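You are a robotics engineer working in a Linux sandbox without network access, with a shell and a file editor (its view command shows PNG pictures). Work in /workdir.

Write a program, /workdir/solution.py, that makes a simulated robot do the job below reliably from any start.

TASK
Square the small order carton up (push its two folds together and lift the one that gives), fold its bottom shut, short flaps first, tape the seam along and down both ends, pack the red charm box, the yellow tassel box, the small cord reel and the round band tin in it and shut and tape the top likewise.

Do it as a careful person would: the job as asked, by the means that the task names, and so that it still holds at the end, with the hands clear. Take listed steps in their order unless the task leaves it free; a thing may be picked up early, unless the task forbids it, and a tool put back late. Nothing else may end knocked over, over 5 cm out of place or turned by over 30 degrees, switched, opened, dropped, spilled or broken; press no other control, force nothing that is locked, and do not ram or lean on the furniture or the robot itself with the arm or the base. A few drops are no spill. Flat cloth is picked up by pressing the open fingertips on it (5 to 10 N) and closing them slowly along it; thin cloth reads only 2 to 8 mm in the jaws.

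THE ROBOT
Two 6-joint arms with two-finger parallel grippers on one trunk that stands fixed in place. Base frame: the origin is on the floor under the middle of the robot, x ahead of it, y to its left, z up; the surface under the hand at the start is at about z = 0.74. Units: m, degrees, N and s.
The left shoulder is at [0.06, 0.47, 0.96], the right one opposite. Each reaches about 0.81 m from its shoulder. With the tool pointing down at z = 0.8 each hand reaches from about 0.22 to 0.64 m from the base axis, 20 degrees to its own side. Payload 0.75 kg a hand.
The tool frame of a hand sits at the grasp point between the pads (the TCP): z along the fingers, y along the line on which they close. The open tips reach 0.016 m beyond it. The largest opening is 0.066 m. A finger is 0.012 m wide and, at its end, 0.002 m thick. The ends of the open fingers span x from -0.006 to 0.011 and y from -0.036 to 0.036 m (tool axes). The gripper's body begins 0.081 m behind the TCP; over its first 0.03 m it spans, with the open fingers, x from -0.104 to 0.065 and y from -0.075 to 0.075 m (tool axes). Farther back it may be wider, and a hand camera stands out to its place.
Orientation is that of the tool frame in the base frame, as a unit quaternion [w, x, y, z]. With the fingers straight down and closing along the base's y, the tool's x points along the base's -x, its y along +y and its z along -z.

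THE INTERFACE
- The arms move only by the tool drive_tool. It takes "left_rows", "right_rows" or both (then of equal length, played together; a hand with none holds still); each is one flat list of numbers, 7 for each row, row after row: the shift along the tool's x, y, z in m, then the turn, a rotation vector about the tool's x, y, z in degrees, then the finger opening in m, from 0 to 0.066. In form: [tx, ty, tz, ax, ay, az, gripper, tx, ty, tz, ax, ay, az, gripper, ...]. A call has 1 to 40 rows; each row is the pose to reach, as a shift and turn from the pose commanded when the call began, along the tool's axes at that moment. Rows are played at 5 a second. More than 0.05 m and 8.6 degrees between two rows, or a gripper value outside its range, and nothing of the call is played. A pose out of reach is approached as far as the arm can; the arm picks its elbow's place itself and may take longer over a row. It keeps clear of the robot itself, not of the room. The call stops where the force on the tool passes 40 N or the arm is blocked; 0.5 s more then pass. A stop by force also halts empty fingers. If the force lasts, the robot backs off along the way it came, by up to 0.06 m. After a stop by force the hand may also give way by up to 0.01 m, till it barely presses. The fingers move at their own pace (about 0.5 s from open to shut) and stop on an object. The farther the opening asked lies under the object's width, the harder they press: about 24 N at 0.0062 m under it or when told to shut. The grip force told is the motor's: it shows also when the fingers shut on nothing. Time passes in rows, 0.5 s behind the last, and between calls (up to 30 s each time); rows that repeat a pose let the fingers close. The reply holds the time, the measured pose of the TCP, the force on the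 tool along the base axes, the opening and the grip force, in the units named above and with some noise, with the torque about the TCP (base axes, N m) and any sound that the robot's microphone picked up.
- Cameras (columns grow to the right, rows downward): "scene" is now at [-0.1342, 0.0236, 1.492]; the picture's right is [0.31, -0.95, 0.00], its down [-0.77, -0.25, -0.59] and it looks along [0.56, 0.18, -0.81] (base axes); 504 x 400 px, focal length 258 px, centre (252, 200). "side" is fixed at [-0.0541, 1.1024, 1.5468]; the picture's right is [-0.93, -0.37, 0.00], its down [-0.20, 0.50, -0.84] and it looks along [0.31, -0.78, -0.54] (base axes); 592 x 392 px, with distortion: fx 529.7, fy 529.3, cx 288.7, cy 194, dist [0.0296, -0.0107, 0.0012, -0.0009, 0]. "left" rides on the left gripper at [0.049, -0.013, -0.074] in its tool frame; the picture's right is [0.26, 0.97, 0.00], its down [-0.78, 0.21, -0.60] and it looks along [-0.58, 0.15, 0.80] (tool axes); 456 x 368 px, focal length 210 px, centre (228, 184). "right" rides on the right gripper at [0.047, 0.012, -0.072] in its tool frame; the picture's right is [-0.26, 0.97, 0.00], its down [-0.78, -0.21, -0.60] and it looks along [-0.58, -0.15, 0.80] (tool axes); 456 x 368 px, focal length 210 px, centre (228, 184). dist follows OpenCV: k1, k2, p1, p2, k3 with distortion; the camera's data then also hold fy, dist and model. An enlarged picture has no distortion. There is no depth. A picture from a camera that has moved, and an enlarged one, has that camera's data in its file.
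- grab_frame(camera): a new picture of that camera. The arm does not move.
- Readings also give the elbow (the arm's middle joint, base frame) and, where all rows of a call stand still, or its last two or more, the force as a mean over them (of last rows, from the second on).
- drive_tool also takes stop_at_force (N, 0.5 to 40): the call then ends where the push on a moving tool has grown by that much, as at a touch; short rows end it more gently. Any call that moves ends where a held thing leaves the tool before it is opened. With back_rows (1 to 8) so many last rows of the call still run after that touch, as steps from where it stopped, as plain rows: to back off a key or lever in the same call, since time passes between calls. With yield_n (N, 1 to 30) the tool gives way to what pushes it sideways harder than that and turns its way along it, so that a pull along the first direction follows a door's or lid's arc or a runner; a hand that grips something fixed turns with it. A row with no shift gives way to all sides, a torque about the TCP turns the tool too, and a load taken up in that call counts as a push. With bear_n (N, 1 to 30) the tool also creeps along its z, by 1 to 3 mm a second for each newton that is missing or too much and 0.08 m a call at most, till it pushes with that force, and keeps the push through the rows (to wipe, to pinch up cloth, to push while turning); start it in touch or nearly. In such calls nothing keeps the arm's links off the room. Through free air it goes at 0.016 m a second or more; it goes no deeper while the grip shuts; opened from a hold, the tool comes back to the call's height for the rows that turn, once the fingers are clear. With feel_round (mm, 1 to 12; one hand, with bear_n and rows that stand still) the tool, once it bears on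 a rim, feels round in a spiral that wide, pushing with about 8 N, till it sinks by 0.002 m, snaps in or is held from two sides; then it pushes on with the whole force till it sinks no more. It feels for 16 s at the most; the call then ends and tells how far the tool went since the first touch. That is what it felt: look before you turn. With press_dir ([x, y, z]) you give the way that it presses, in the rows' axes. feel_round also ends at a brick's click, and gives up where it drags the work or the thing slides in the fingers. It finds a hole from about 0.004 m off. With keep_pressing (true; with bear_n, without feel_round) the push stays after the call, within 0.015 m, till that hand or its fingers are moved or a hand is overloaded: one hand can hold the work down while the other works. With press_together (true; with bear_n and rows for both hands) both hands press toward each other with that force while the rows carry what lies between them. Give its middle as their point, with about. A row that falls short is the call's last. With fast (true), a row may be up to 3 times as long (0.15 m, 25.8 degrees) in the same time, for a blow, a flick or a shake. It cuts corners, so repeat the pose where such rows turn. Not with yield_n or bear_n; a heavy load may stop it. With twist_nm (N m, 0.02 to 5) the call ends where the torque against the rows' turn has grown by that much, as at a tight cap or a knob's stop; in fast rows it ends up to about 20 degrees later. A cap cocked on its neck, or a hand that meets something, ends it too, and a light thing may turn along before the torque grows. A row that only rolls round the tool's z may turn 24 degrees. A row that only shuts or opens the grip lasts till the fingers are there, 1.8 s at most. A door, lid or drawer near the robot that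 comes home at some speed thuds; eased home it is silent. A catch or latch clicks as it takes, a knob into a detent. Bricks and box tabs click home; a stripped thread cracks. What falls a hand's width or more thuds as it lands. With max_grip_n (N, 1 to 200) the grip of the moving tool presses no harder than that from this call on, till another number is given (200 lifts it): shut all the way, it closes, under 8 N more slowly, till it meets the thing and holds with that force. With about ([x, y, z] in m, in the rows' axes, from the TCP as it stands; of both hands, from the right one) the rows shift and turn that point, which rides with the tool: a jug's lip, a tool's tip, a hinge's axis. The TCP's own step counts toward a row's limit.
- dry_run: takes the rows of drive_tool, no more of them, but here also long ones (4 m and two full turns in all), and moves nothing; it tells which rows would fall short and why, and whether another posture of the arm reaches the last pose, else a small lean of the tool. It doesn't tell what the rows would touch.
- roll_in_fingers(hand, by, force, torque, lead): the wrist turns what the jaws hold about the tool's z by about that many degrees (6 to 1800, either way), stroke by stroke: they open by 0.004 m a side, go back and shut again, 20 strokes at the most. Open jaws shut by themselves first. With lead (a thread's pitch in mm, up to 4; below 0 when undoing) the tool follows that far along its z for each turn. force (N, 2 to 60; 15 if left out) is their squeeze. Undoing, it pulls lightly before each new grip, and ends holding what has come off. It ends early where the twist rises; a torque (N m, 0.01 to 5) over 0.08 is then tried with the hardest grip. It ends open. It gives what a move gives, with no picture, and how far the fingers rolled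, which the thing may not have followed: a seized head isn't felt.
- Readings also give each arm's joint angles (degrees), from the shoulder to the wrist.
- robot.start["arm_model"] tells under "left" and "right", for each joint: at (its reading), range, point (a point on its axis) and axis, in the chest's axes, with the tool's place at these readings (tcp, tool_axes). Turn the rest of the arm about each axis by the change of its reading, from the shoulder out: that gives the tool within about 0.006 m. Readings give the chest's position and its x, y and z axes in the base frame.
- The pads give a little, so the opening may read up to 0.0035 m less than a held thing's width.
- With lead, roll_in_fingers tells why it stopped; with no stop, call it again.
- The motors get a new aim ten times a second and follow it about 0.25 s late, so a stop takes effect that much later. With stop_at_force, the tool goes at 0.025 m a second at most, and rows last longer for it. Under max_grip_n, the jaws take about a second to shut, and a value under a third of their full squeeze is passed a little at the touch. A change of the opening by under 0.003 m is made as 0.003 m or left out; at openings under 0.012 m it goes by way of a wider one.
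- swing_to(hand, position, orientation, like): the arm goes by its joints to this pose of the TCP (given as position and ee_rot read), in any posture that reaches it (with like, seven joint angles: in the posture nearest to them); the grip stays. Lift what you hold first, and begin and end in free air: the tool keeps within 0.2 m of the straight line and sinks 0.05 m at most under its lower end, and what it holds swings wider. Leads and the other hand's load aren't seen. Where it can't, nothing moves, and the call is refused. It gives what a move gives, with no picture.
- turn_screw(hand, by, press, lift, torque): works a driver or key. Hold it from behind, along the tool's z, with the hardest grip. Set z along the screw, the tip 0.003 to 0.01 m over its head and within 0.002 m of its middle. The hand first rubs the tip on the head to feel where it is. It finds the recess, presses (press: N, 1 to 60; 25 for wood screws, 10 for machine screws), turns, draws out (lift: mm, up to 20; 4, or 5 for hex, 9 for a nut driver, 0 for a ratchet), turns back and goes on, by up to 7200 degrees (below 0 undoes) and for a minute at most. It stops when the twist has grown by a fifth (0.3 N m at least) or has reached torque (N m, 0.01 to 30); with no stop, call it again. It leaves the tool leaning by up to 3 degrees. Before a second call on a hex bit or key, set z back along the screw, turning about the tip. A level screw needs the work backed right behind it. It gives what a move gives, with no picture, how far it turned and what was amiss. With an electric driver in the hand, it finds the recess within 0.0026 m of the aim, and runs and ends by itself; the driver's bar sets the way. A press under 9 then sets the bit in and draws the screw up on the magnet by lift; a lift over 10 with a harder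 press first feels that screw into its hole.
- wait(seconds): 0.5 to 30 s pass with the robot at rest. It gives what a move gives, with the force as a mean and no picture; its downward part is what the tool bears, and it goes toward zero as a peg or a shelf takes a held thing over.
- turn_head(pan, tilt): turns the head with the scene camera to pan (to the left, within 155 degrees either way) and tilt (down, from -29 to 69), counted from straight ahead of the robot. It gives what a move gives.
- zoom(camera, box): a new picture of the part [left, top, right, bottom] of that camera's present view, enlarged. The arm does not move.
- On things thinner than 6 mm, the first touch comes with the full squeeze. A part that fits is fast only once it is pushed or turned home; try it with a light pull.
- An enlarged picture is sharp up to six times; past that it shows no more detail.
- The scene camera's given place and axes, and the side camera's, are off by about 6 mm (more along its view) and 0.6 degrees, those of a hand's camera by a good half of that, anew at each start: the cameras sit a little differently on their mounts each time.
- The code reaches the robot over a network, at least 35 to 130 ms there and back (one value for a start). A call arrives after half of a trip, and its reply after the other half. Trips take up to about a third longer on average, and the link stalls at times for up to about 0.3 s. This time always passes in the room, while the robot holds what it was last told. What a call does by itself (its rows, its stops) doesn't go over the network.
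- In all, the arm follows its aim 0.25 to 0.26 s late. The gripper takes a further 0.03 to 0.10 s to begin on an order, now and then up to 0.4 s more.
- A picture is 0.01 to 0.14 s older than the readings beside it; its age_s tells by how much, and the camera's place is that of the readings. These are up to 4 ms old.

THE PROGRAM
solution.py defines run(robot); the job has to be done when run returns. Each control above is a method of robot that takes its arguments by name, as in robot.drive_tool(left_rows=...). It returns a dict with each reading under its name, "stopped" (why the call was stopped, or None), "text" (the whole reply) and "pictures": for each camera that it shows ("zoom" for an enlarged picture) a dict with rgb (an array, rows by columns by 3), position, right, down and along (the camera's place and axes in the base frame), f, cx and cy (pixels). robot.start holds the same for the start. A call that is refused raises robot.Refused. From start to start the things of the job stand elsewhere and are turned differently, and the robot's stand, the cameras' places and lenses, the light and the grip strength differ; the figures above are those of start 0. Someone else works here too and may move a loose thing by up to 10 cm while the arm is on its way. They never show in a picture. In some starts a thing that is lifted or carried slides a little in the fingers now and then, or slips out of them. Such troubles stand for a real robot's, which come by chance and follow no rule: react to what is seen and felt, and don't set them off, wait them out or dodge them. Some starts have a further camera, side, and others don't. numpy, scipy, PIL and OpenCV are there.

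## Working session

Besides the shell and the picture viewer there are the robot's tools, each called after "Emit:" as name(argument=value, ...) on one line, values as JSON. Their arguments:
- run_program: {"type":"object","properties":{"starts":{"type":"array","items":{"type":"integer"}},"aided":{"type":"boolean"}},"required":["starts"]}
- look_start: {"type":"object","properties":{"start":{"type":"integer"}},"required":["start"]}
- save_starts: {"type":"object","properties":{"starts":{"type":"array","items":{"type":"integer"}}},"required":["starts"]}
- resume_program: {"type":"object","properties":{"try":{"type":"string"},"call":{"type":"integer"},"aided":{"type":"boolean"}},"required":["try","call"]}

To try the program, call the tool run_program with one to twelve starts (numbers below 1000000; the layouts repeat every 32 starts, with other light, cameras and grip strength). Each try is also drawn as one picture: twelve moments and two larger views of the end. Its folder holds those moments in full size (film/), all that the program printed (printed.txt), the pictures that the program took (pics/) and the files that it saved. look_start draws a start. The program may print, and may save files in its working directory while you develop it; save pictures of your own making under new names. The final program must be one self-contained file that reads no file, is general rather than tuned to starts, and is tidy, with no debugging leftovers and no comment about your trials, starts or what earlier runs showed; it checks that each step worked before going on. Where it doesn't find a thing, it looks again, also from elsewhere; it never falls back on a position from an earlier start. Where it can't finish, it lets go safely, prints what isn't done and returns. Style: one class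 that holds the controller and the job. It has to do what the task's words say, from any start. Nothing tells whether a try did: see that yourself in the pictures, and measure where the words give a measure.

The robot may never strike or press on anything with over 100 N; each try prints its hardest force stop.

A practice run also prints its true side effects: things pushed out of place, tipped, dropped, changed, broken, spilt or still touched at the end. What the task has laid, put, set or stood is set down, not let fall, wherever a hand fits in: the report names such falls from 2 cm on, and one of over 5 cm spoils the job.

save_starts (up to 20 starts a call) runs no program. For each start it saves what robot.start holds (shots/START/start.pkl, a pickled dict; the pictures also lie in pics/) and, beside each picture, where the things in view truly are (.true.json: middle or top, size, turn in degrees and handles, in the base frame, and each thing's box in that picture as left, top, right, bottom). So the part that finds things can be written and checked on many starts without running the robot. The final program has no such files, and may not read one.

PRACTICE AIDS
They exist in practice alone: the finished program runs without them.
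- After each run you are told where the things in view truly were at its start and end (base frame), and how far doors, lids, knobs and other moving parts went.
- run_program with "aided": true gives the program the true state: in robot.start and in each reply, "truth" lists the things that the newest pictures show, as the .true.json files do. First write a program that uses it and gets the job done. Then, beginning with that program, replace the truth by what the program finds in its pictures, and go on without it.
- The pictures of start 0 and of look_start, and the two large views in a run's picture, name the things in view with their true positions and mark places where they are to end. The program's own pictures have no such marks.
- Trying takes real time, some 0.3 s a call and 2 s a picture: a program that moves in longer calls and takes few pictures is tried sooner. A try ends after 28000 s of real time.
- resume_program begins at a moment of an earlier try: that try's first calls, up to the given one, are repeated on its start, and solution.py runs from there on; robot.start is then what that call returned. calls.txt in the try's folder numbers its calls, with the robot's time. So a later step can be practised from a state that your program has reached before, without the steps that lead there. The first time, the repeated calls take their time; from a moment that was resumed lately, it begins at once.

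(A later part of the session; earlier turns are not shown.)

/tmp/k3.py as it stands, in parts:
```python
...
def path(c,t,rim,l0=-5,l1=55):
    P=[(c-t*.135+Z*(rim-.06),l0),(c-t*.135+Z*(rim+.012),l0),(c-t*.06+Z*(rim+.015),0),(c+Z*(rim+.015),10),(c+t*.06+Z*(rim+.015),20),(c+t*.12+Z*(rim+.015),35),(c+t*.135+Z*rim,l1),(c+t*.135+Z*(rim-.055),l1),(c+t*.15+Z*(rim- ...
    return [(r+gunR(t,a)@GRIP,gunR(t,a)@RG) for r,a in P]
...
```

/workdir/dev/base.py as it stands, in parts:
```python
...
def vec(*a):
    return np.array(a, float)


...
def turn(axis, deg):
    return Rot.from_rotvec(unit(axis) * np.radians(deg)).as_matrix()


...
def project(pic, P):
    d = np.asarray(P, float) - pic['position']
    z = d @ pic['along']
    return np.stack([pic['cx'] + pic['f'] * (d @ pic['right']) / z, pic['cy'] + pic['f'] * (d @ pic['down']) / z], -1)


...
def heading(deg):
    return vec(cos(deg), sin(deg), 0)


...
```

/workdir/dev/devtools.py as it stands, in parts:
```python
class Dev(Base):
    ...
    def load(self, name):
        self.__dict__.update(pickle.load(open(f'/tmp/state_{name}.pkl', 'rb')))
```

View /workdir/view/a.png

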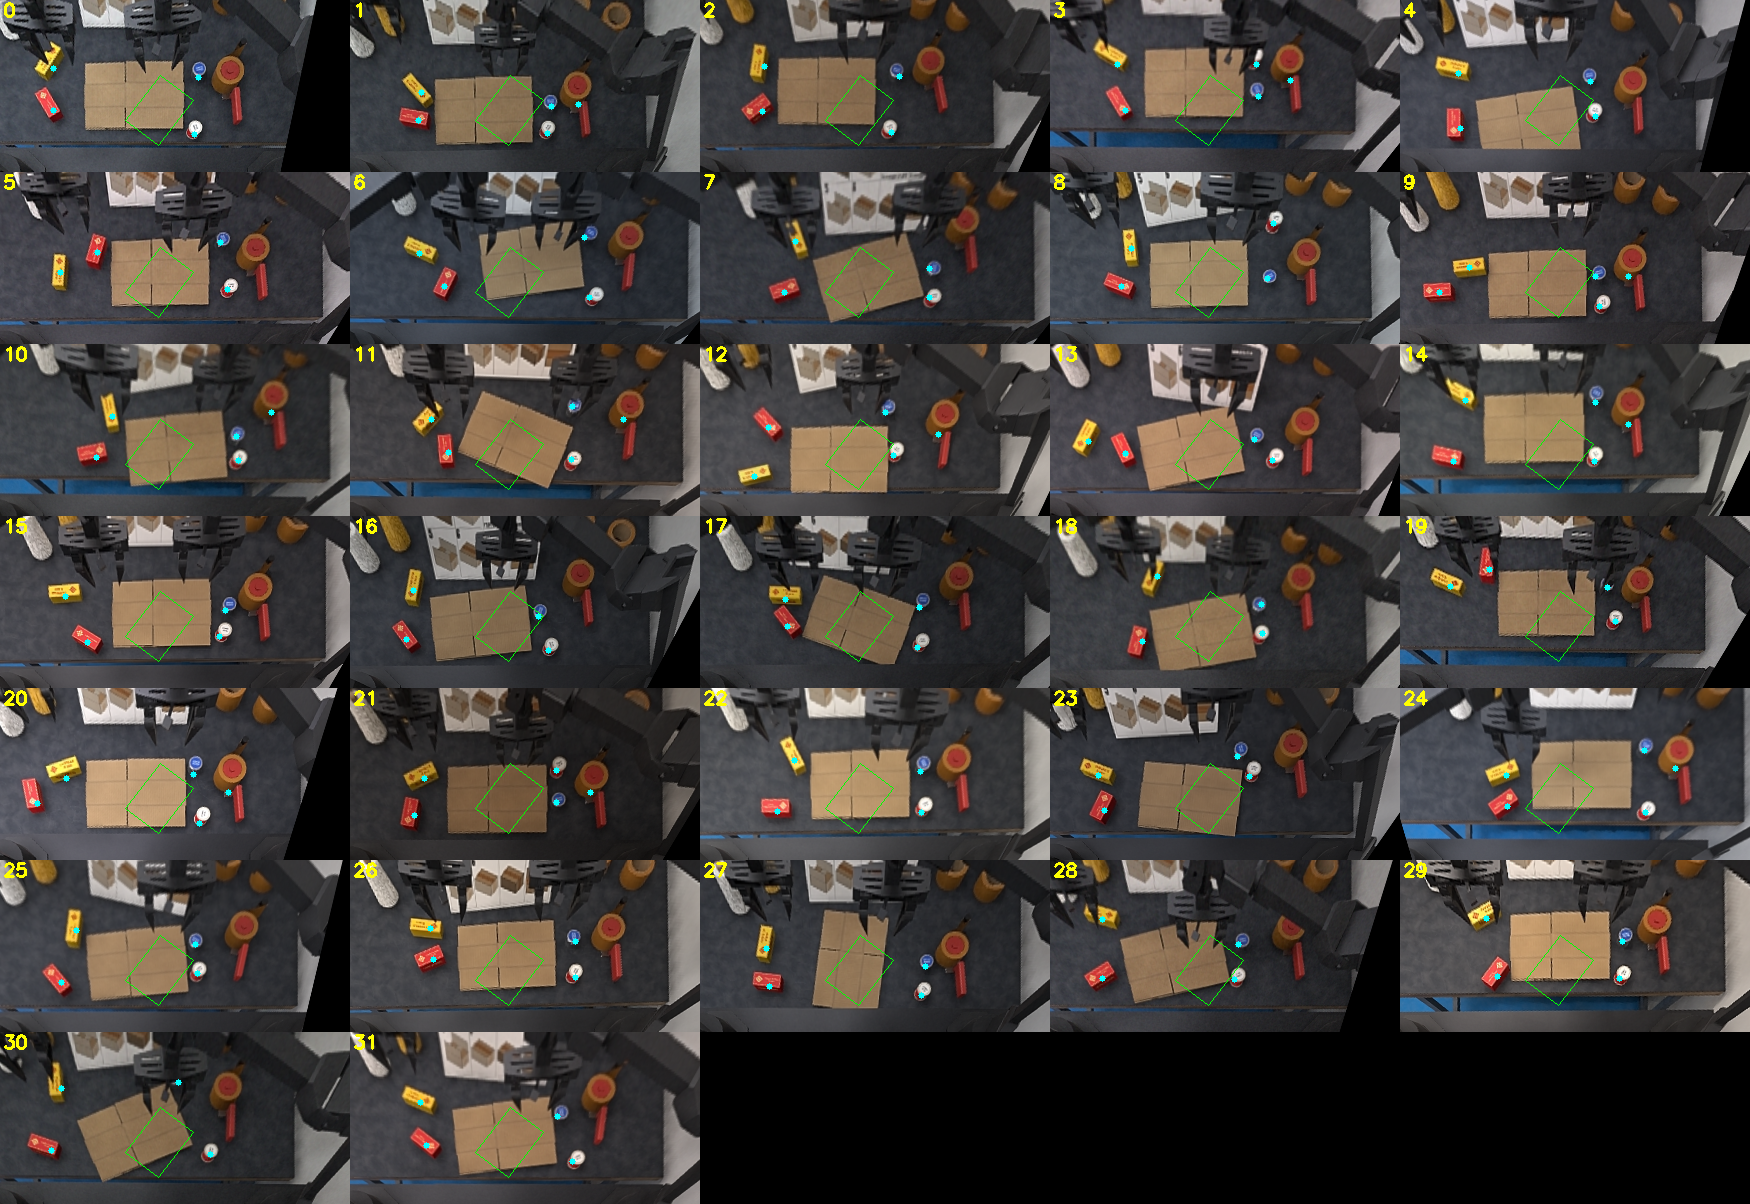

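```bash
cd /workdir; cat > /tmp/err.py <<'E'
import json,glob,pickle,numpy as np,sys
sys.path.insert(0,'/workdir/dev')
from base import *
from scipy.optimize import least_squares
np.set_printoptions(suppress=True,precision=1,linewidth=200)
def corners(t):
    c=np.array(t['centre']); n=t['name']
    if 'reel' in n or 'tin' in n:
        return np.array([c+.027*heading(a)+Z*s*t['size'][2]/2 for a in range(0,360,15) for s in(-1,1)])
    if n.endswith('box'):
        return np.array([c+turn(Z,t['yaw'])@(np.array([i,j,k])*t['size'])/2 for i in(-1,1) for j in(-1,1) for k in(-1,1)])
for s in range(32):
    st=pickle.load(open(f'shots/{s}/start.pkl','rb')); out=f'{s:2d} '
    th={}
    for f in glob.glob(f'shots/{s}/pics/*.true.json'):
        for t in json.load(open(f))['things']: th[t['name']]=t
    C=th['small order carton']; u=heading(C['yaw']); w=heading(C['yaw']+90)
    def cor(t):
        n=t['name']
        if 'flap' in n or 'wall' in n:
            L=.24 if ('front' in n or 'back' in n) else .17; H=.101 if 'wall' in n else .085
            return np.array([np.array(t['centre'])+i*u*L/2+j*w*H/2+Z*k*.00175 for i in(-1,1) for j in(-1,1) for k in(-1,1)]) if not('front' in n or 'right' in n) else None
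        return corners(t)
    for cam in('scene','left','right'):
        p=st['pictures'][cam]; H,W=p['rgb'].shape[:2]
        obs=[(cor(t),np.array(t['box'],float)) for t in json.load(open(f'shots/{s}/pics/000_{cam}.true.json'))['things'] if 'box' in t and 'centre' in t and cor(t) is not None]
        piv=np.array(p['position'] if cam=='scene' else st[cam+'_position'])
        def res(x):
            R=Rot.from_rotvec(np.radians(x[:3])).as_matrix()
            q=dict(p,position=piv+R@(np.array(p['position'])-piv)+x[3:]/1000,**{k:R@np.array(p[k]) for k in('right','down','along')})
            r=[]
            for P,b in obs:
                uv=project(q,P); e=np.r_[uv.min(0),uv.max(0)]-b
                ok=np.array([b[0]>1,b[1]>1,b[2]<W-2,b[3]<H-2])
                if cam!='scene' and not ok.all(): ok&=np.array([ok[1]&ok[3],ok[0]&ok[2]]*2)
                r+=list(e[ok])
            return np.r_[r,x[:3]/8,x[3:]/12]
        x=np.zeros(6)
        for fs in(10,3,1): R=least_squares(res,x,loss='cauchy',f_scale=fs); x=R.x
        n=(abs(R.fun[:-6])<1.5).sum()
        if cam=='scene':
            P=vec(.4,-.03,.74); Rm=Rot.from_rotvec(np.radians(x[:3])).as_matrix(); d=Rm.T@(P-piv-x[3:]/1000); e=piv+d*(P[2]-piv[2])/d[2]-P
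            out+=f"f{p['f']:.0f} {W}x{H} {np.round(piv*100)} tableErr{np.round(e[:2]*1000)} n{n} |"
        else: out+=f" {cam[0]} rot{x[:3]} t{np.round(x[3:])} n{n} f{p['f']:.0f}|"
    print(out)
E
python3 /tmp/err.py
```

```text
 0 f258 504x400 [-13.   2. 149.] tableErr[14.  7.] n38 | l rot[ 0.4 -2.2  0.6] t[ 7. -3. -2.] n12 f210| r rot[-0.3  0.8  4.1] t[-2.  2. 13.] n24 f210|
 1 f220 504x400 [-12.  -0. 150.] tableErr[2. 9.] n40 | l rot[ 2.9 -2.   0.1] t[ 9.  6. -7.] n9 f210| r rot[-1.8 -1.4  0.9] t[  5.   3. -11.] n17 f210|
 2 f240 504x400 [-13.   1. 149.] tableErr[ 4. 15.] n38 | l rot[1.  1.7 1.5] t[ 6. -0.  4.] n11 f210| r rot[2.5 2.8 1.3] t[0. 6. 0.] n24 f210|
 3 f211 504x400 [-12.   1. 151.] tableErr[14. 14.] n37 | l rot[-2.2 -0.3  1.9] t[3. 2. 0.] n12 f210| r rot[-0.7 -0.2 -2.3] t[ 7.  4. -2.] n17 f210|Traceback (most recent call last):
  File "/tmp/err.py", line 17, in <module>
    C=th['small order carton']; u=heading(C['yaw']); w=heading(C['yaw']+90)
      ~~^^^^^^^^^^^^^^^^^^^^^^
KeyError: 'small order carton'
```

```bash
cd /workdir; sed -i "s/    C=th\['small order carton'\];/    if 'small order carton' not in th: print(s,list(th)); continue\n    C=th['small order carton'];/" /tmp/err.py; python3 /tmp/err.py | tail -28 | sed 's/504x400 //; s/ f210//g'
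```

```text
4 ['red charm box', 'small order carton inside', 'yellow tassel box', 'small cord reel', 'round band tin', 'small order carton back wall', 'small order carton back bottom flap', 'small order carton right wall', 'small order carton right bottom flap', 'small order carton left wall', 'small order carton left top flap', 'small order carton back top flap', 'small order carton right top flap', 'small order carton left bottom flap', 'small order carton front top flap', 'small order carton front bottom flap']
5 ['red charm box', 'small order carton inside', 'yellow tassel box', 'small cord reel', 'round band tin', 'small order carton left bottom flap', 'small order carton back bottom flap', 'small order carton left wall', 'small order carton right bottom flap', 'small order carton front bottom flap', 'small order carton back wall', 'small order carton left top flap', 'small order carton right wall', 'small order carton front top flap', 'small order carton back top flap', 'small order carton right top flap']
 6 f226 [-12.   0. 151.] tableErr[ -3. -11.] n39 | l rot[ 2.3  1.5 -4.7] t[-1.  1.  4.] n17| r rot[ 1.9 -2.   0.9] t[ 1. -6. -7.] n22|
 7 f188 [-12.   1. 151.] tableErr[-10.  -8.] n40 | l rot[-2.9  0.7 -1.7] t[-3. -8.  8.] n14| r rot[ 1.6 -1.3 -1.7] t[0. 4. 3.] n18|
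 8 f239 [-13.  -0. 149.] tableErr[-9.  1.] n40 | l rot[-1.6 -1.4 -1.4] t[-1. -6. -5.] n16| r rot[ 1.8 -1.8 -1.9] t[-2. 15.  6.] n28|
 9 f248 [-14.   1. 148.] tableErr[-5. -5.] n38 | l rot[-0.6  0.7 -2.7] t[-1. -4. -0.] n15| r rot[-1.1 -0.5 -0. ] t[-1.  5. -1.] n16|
10 f204 [-13.  -2. 150.] tableErr[-3.  7.] n40 | l rot[ 1.7 -0.4 -3.2] t[-2.  1.  2.] n15| r rot[-2.5  0.4 -1. ] t[-3. -1. -2.] n13|
11 f198 [-13.  -0. 149.] tableErr[-13.   3.] n39 | l rot[-0.  -0.3 -0.8] t[-9.  7.  3.] n13| r rot[-0.4  0.2 -0. ] t[-1. -9. -1.] n15|
12 f192 [-13.   2. 149.] tableErr[ 1. -6.] n40 | l rot[-2.   1.2  2.4] t[-2. -3.  5.] n16| r rot[ 1.3 -1.8 -0.1] t[1. 4. 3.] n14|
13 f254 [-14.   0. 148.] tableErr[ 0. -2.] n40 | l rot[ 0.8 -1.6  2.2] t[-3. -2.  8.] n16| r rot[ 3.4 -1.7 -1.6] t[-4.  3. -5.] n22|
14 f206 [-13.   2. 150.] tableErr[9. 5.] n40 | l rot[ 2.5 -1.1 -2.8] t[-2. -2.  3.] n12| r rot[5.6 4.9 0.5] t[ -5. -17.  -2.] n25|
15 ['red charm box', 'small order carton inside', 'yellow tassel box', 'small cord reel', 'round band tin', 'small order carton back bottom flap', 'small order carton left bottom flap', 'small order carton right bottom flap', 'small order carton front bottom flap', 'small order carton back wall', 'small order carton left wall', 'small order carton right wall', 'small order carton left top flap', 'small order carton back top flap', 'small order carton right top flap', 'small order carton front top flap']
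16 f262 [-12.   1. 150.] tableErr[ 3. -5.] n40 | l rot[ 1.8 -1.6  5.5] t[-7. -0.  7.] n6| r rot[ 4.4  0.6 -1.3] t[-4. -1.  4.] n15|
17 f225 [-12.  -0. 150.] tableErr[ 9. -7.] n38 | l rot[-0.7 -0.3 -0.4] t[-3. -1.  6.] n13| r rot[ 1.8 -1.9 -4.8] t[2. 4. 3.] n24|
18 ['red charm box', 'small order carton inside', 'yellow tassel box', 'small cord reel', 'round band tin', 'small order carton left top flap', 'small order carton back wall', 'small order carton left wall', 'small order carton back bottom flap', 'small order carton right wall', 'small order carton right bottom flap', 'small order carton front top flap', 'small order carton back top flap', 'small order carton left bottom flap', 'small order carton right top flap', 'small order carton front bottom flap']
19 ['red charm box', 'small order carton inside', 'yellow tassel box', 'small cord reel', 'round band tin', 'small order carton left bottom flap', 'small order carton front bottom flap', 'small order carton left wall', 'small order carton left top flap', 'small order carton back bottom flap', 'small order carton front top flap', 'small order carton back wall', 'small order carton back top flap']
20 ['red charm box', 'small order carton inside', 'yellow tassel box', 'small cord reel', 'round band tin', 'small order carton back bottom flap', 'small order carton left wall', 'small order carton left bottom flap', 'small order carton back wall', 'small order carton left top flap', 'small order carton front bottom flap', 'small order carton front top flap', 'small order carton back top flap', 'red tape gun']
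21 f212 [-12.   1. 151.] tableErr[-2.  2.] n38 | l rot[-1.6 -0.8 -3.1] t[-3.  2. -1.] n9| r rot[ 0.4 -2.9  2.3] t[-1.  5. -4.] n15|
22 f220 [-13.  -1. 150.] tableErr[ 9. -1.] n40 | l rot[ 3.3 -2.   2.5] t[-1.  1.  7.] n13| r rot[ 1.5 -0.9 -1.2] t[ 1.  0. -4.] n25|
23 f238 [-12.   0. 151.] tableErr[ 5. -8.] n39 | l rot[ 5.1 -1.2  1.2] t[ 5. -2. -2.] n7| r rot[2.9 1.7 2.8] t[ -2. -12.  -1.] n19|
24 f246 [-13.  -2. 150.] tableErr[-1. 10.] n39 | l rot[ 0.4 -1.8 -1.1] t[ 1.  2. -2.] n14| r rot[-2.8  1.2  0.7] t[ 6.  8. -3.] n13|
25 f212 [-14.   3. 149.] tableErr[-5.  4.] n40 | l rot[-2.5  1.6  1.4] t[ 5. -1.  6.] n10| r rot[1.7 2.1 1.3] t[  2. -16.   1.] n21|
26 ['red charm box', 'small order carton inside', 'yellow tassel box', 'small cord reel', 'round band tin', 'small order carton left bottom flap', 'small order carton back bottom flap', 'small order carton front bottom flap', 'small order carton left wall', 'small order carton back wall', 'small order carton left top flap', 'small order carton front top flap', 'small order carton back top flap']
27 ['red charm box', 'small order carton inside', 'yellow tassel box', 'small cord reel', 'round band tin', 'small order carton back bottom flap', 'small order carton right bottom flap', 'small order carton back top flap', 'small order carton back wall', 'small order carton front bottom flap', 'small order carton left bottom flap', 'small order carton left wall', 'small order carton front top flap', 'small order carton left top flap', 'white yarn cone', 'gold yarn cone']
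28 f256 [-13.   2. 149.] tableErr[-3. -8.] n39 | l rot[3.1 2.2 2.3] t[-1.  7.  4.] n16| r rot[ 0.1 -3.2 -0.5] t[-3.  4. -1.] n17|
29 f221 [-13.  -2. 149.] tableErr[-0. -0.] n39 | l rot[0.  0.9 0.7] t[ 0. -5. 10.] n14| r rot[ 0.6  0.  -3.3] t[ 1.  3. -0.] n20|
30 f220 [-13.  -0. 149.] tableErr[-1. 11.] n39 | l rot[-2.1  0.1 -4.5] t[-7.  1.  2.] n20| r rot[0.8 0.2 4.3] t[-2. -1. -2.] n22|
31 f208 [-12.  -0. 151.] tableErr[-4. -7.] n40 | l rot[ 2.5  4.3 -1.8] t[15.  0.  6.] n11| r rot[-2.4 -2.4  1.3] t[10. -4. -6.] n19|
```

```bash
cd /workdir
cut -c1-150 runs/031_start0/printed.txt; cut -c1-200 runs/032_start0/printed.txt;  cut -c1-150 runs/030_start0/printed.txt | tail -12
```

```text
[54|108s] in: L [0.393,0.088,0.905] e[-6,-1,0] r[0,0,-1] F[-1,-2,2] g0.0 R [0.393,-0.089,0.913] e[-3,3,8] r[1,-1,0] F[-1,1,2] g0.0
     bB0 fB-0.6 lB134.9 rB127.9 fT1.2 lT-0 rT-0 bW89.3 lW90.7 rW90.7 carton[0.31, -0.001, 0.876]y-91.0t90
[57|121s] off: L [0.394,0.069,0.977] e[-4,3,-17] r[1,1,-1] F[-1,2,-2] g0.0 R [0.396,-0.073,0.984] e[0,-3,-10] r[0,1,0] F[0,0,-2] g0.0
     bB0 fB-0.6 lB81.7 rB77.2 fT1.2 lT-0 rT-0 bW89.4 lW90.6 rW90.6 carton[0.31, -0.001, 0.876]y-91.0t90
[59|125s] in: L [0.391,0.093,0.899] e[-8,-5,1] r[-1,0,-1] F[0,-2,4] g0.0 R [0.392,-0.097,0.905] e[-3,5,7] r[1,-1,1] F[-1,0,2] g0.0
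     bB0 fB-1.2 lB144.6 rB142.9 fT1.7 lT-0 rT-0 bW89.4 lW90.6 rW90.6 carton[0.31, -0.001, 0.876]y-91.0t90
[62|129s] off: L [0.394,0.07,0.974] e[-4,3,-20] r[1,2,-1] F[1,-1,-1] g0.0 R [0.396,-0.074,0.985] e[0,-4,-10] r[-1,0,0] F[1,1,-1] g0.0
     bB0 fB-1.2 lB86.1 rB83.9 fT1.7 lT-0 rT-0 bW89.4 lW90.6 rW90.6 carton[0.31, -0.001, 0.876]y-91.0t90
[64|133s] in: L [0.391,0.092,0.897] e[-8,-6,-1] r[-1,0,-1] F[-2,-3,3] g0.0 R [0.392,-0.098,0.906] e[-3,4,8] r[1,-1,0] F[-1,2,3] g0.0
     bB0 fB-1.2 lB144.8 rB143 fT1.8 lT-0 rT-0 bW89.5 lW90.5 rW90.5 carton[0.309, -0.001, 0.876]y-91.0t90
[67|156s] off: L [0.393,0.07,0.974] e[-5,3,-21] r[2,2,-1] F[1,0,-1] g0.0 R [0.394,-0.074,0.984] e[-2,-4,-10] r[-1,0,0] F[1,0,-2] g0.0
     bB0 fB-1.2 lB88.3 rB87.1 fT1.8 lT-0 rT-0 bW89.5 lW90.5 rW90.5 carton[0.31, -0.001, 0.876]y-91.0t90
[54|108s] pre: L [0.513,0.034,1.001] e[-1,1,1] r[0,0,0] F[2,-1,8] g0.0 R [0.278,-0.038,1.006] e[-2,0,6] r[1,-1,0] F[1,-1,1] g0.0
     bB1.2 fB1.2 lB70.5 rB65.2 bT-0.1 fT1.8 lT-0 bW89.6 lW90.4 rW90.4 carton[0.309, -0.001, 0.876]y-91.0t90
[56|110s] (0,10,20): L [0.492,0.058,0.981] e[24,23,-18] r[1,1,3] F[12,2,0] g0.0 R [0.311,-0.036,1.001] e[-15,2,3] r[0,0,1] F[-10,-7,3] g0.0
     bB5 fB6.2 lB70.6 rB65.2 bT0.4 fT0.2 lT-0 bW90.4 lW89.6 rW89.6 carton[0.313, -0.012, 0.876]y-76.0t90
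[58|112s] (30,45): L [0.491,0.076,0.981] e[46,42,-5] r[0,1,7] F[18,5,7] g0.0 R [0.323,-0.03,0.998] e[-26,9,12] r[1,0,3] F[-16,-13,11] g0.0
     bB5.2 fB6.4 lB70.6 rB65.3 bT1.1 fT0.7 lT-0 bW90.3 lW89.7 rW89.7 carton[0.321, -0.011, 0.876]y-70.0t90
[60|114s] (60,75,90): L [0.494,0.088,0.983] e[0,0,0] r[0,0,0] F[-1,1,0] g0.0 R [0.328,-0.022,0.988] e[0,0,0] r[0,0,0] F[-1,0,1] g0.0 STOP row 5 (left hand): the arm was blocked (hand on something outs
     bB4.6 fB5.9 lB70.5 rB65.2 bT2.6 fT-0.7 lT-0 bW90.4 lW89.6 rW89.6 carton[0.328, -0.009, 0.876]y-66.0t90
saved long at call 61
[62|116s] off: L [0.498,0.09,0.983] e[0,0,0] r[0,0,0] F[4,-2,5] g0.0 R [0.33,-0.022,0.988] e[0,0,0] r[0,0,0] F[-1,-2,0] g0.0 STOP row 8 (left hand): the arm was blocked (hand on something outside); th
     bB4.1 fB5.1 lB70.5 rB65.2 bT3.3 fT-1.5 lT-0 bW90.7 lW89.3 rW89.3 carton[0.331, -0.009, 0.877]y-65.0t90
     bB0 lB-0 rB-0 bT-0 lT-0 rT-0 bW89 lW91 rW91 carton[0.312, 0.001, 0.876]y-92.0t90 gun[0.461, -0.338, 0.769]y5.0t0
saved up at call 44
[ 0.39844731 -0.00201881  0.876     ]
[45|85s] pre: L [0.402,0.169,0.972] e[-2,2,-12] r[0,2,-1] F[1,0,-1] g0.0 R [0.396,-0.173,0.982] e[3,-2,-1] r[1,0,0] F[2,0,0] g0.0
[46|88s] 90: L [0.404,0.086,0.942] e[3,9,-1] r[0,0,0] F[-1,4,5] g0.0 R [0.401,-0.084,0.952] e[5,-3,10] r[1,-1,-1] F[-1,-1,4] g0.0
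     bB0 fB1.2 lB90 rB75.8 bT-1.2 lT-0 rT-0 bW89.3 lW90.7 rW90.7 carton[0.308, -0.001, 0.876]y-91.0t90
[48|92s] 140: L [0.393,0.086,0.906] e[-8,-5,1] r[0,0,-1] F[0,-3,3] g0.0 R [0.393,-0.089,0.915] e[-3,6,11] r[1,-1,1] F[0,2,4] g0.0
     bB0 fB1.2 lB132 rB122.9 fT2 lT-0 rT-0 bW89.3 lW90.7 rW90.7 carton[0.309, -0.001, 0.876]y-91.0t90
[50|94s] off: L [0.396,0.069,0.975] e[-4,3,-20] r[1,2,-1] F[0,0,-1] g0.0 R [0.396,-0.074,0.985] e[0,-4,-9] r[-1,0,0] F[0,0,-1] g0.0
     bB0 fB1.2 lB70.5 rB65.2 fT1.5 lT-0 rT-0 bW89.3 lW90.7 rW90.7 carton[0.31, -0.001, 0.876]y-91.0t90
     bB0 fB1.2 lB70.5 rB65.2 fT1.5 lT-0 rT-0 bW89.3 lW90.7 rW90.7 carton[0.31, -0.001, 0.876]y-91.0t90
saved short at call 53
```

```bash
cd /workdir; ls; ls dev tools runs | head -120
```

```text
__pycache__
dev
mk.sh
pics
runs
shots
solution.py
start0
tools
view
dev:
base.py
devtools.py
e1.py
e10.py
e11.py
e12.py
e13.py
e14.py
e15.py
e16.py
e17.py
e18.py
e19.py
e2.py
e20.py
e21.py
e22.py
e23.py
e24.py
e25.py
e3.py
e4.py
e5.py
e6.py
e7.py
e8.py
e9.py
stiff.log

runs:
003_start1
004_start1
005_start0
006_start0
007_start0
008_start0
009_start0
010_start0
011_start0
012_start0
013_start0
014_start0
015_start0
016_start0
017_start0
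018_start0
019_start0
020_start0
021_start0
022_start0
023_start0
024_start0
025_start0
026_start0
027_start0
028_start0
029_start0
030_start0
031_start0
032_start0
033_start0
034_start0
035_start0
036_start0
037_start0
038_start0
039_start0
040_start0
041_start0

tools:
last.sh
mont.py
out.sh
rect.py
summ.py
tail.sh
```

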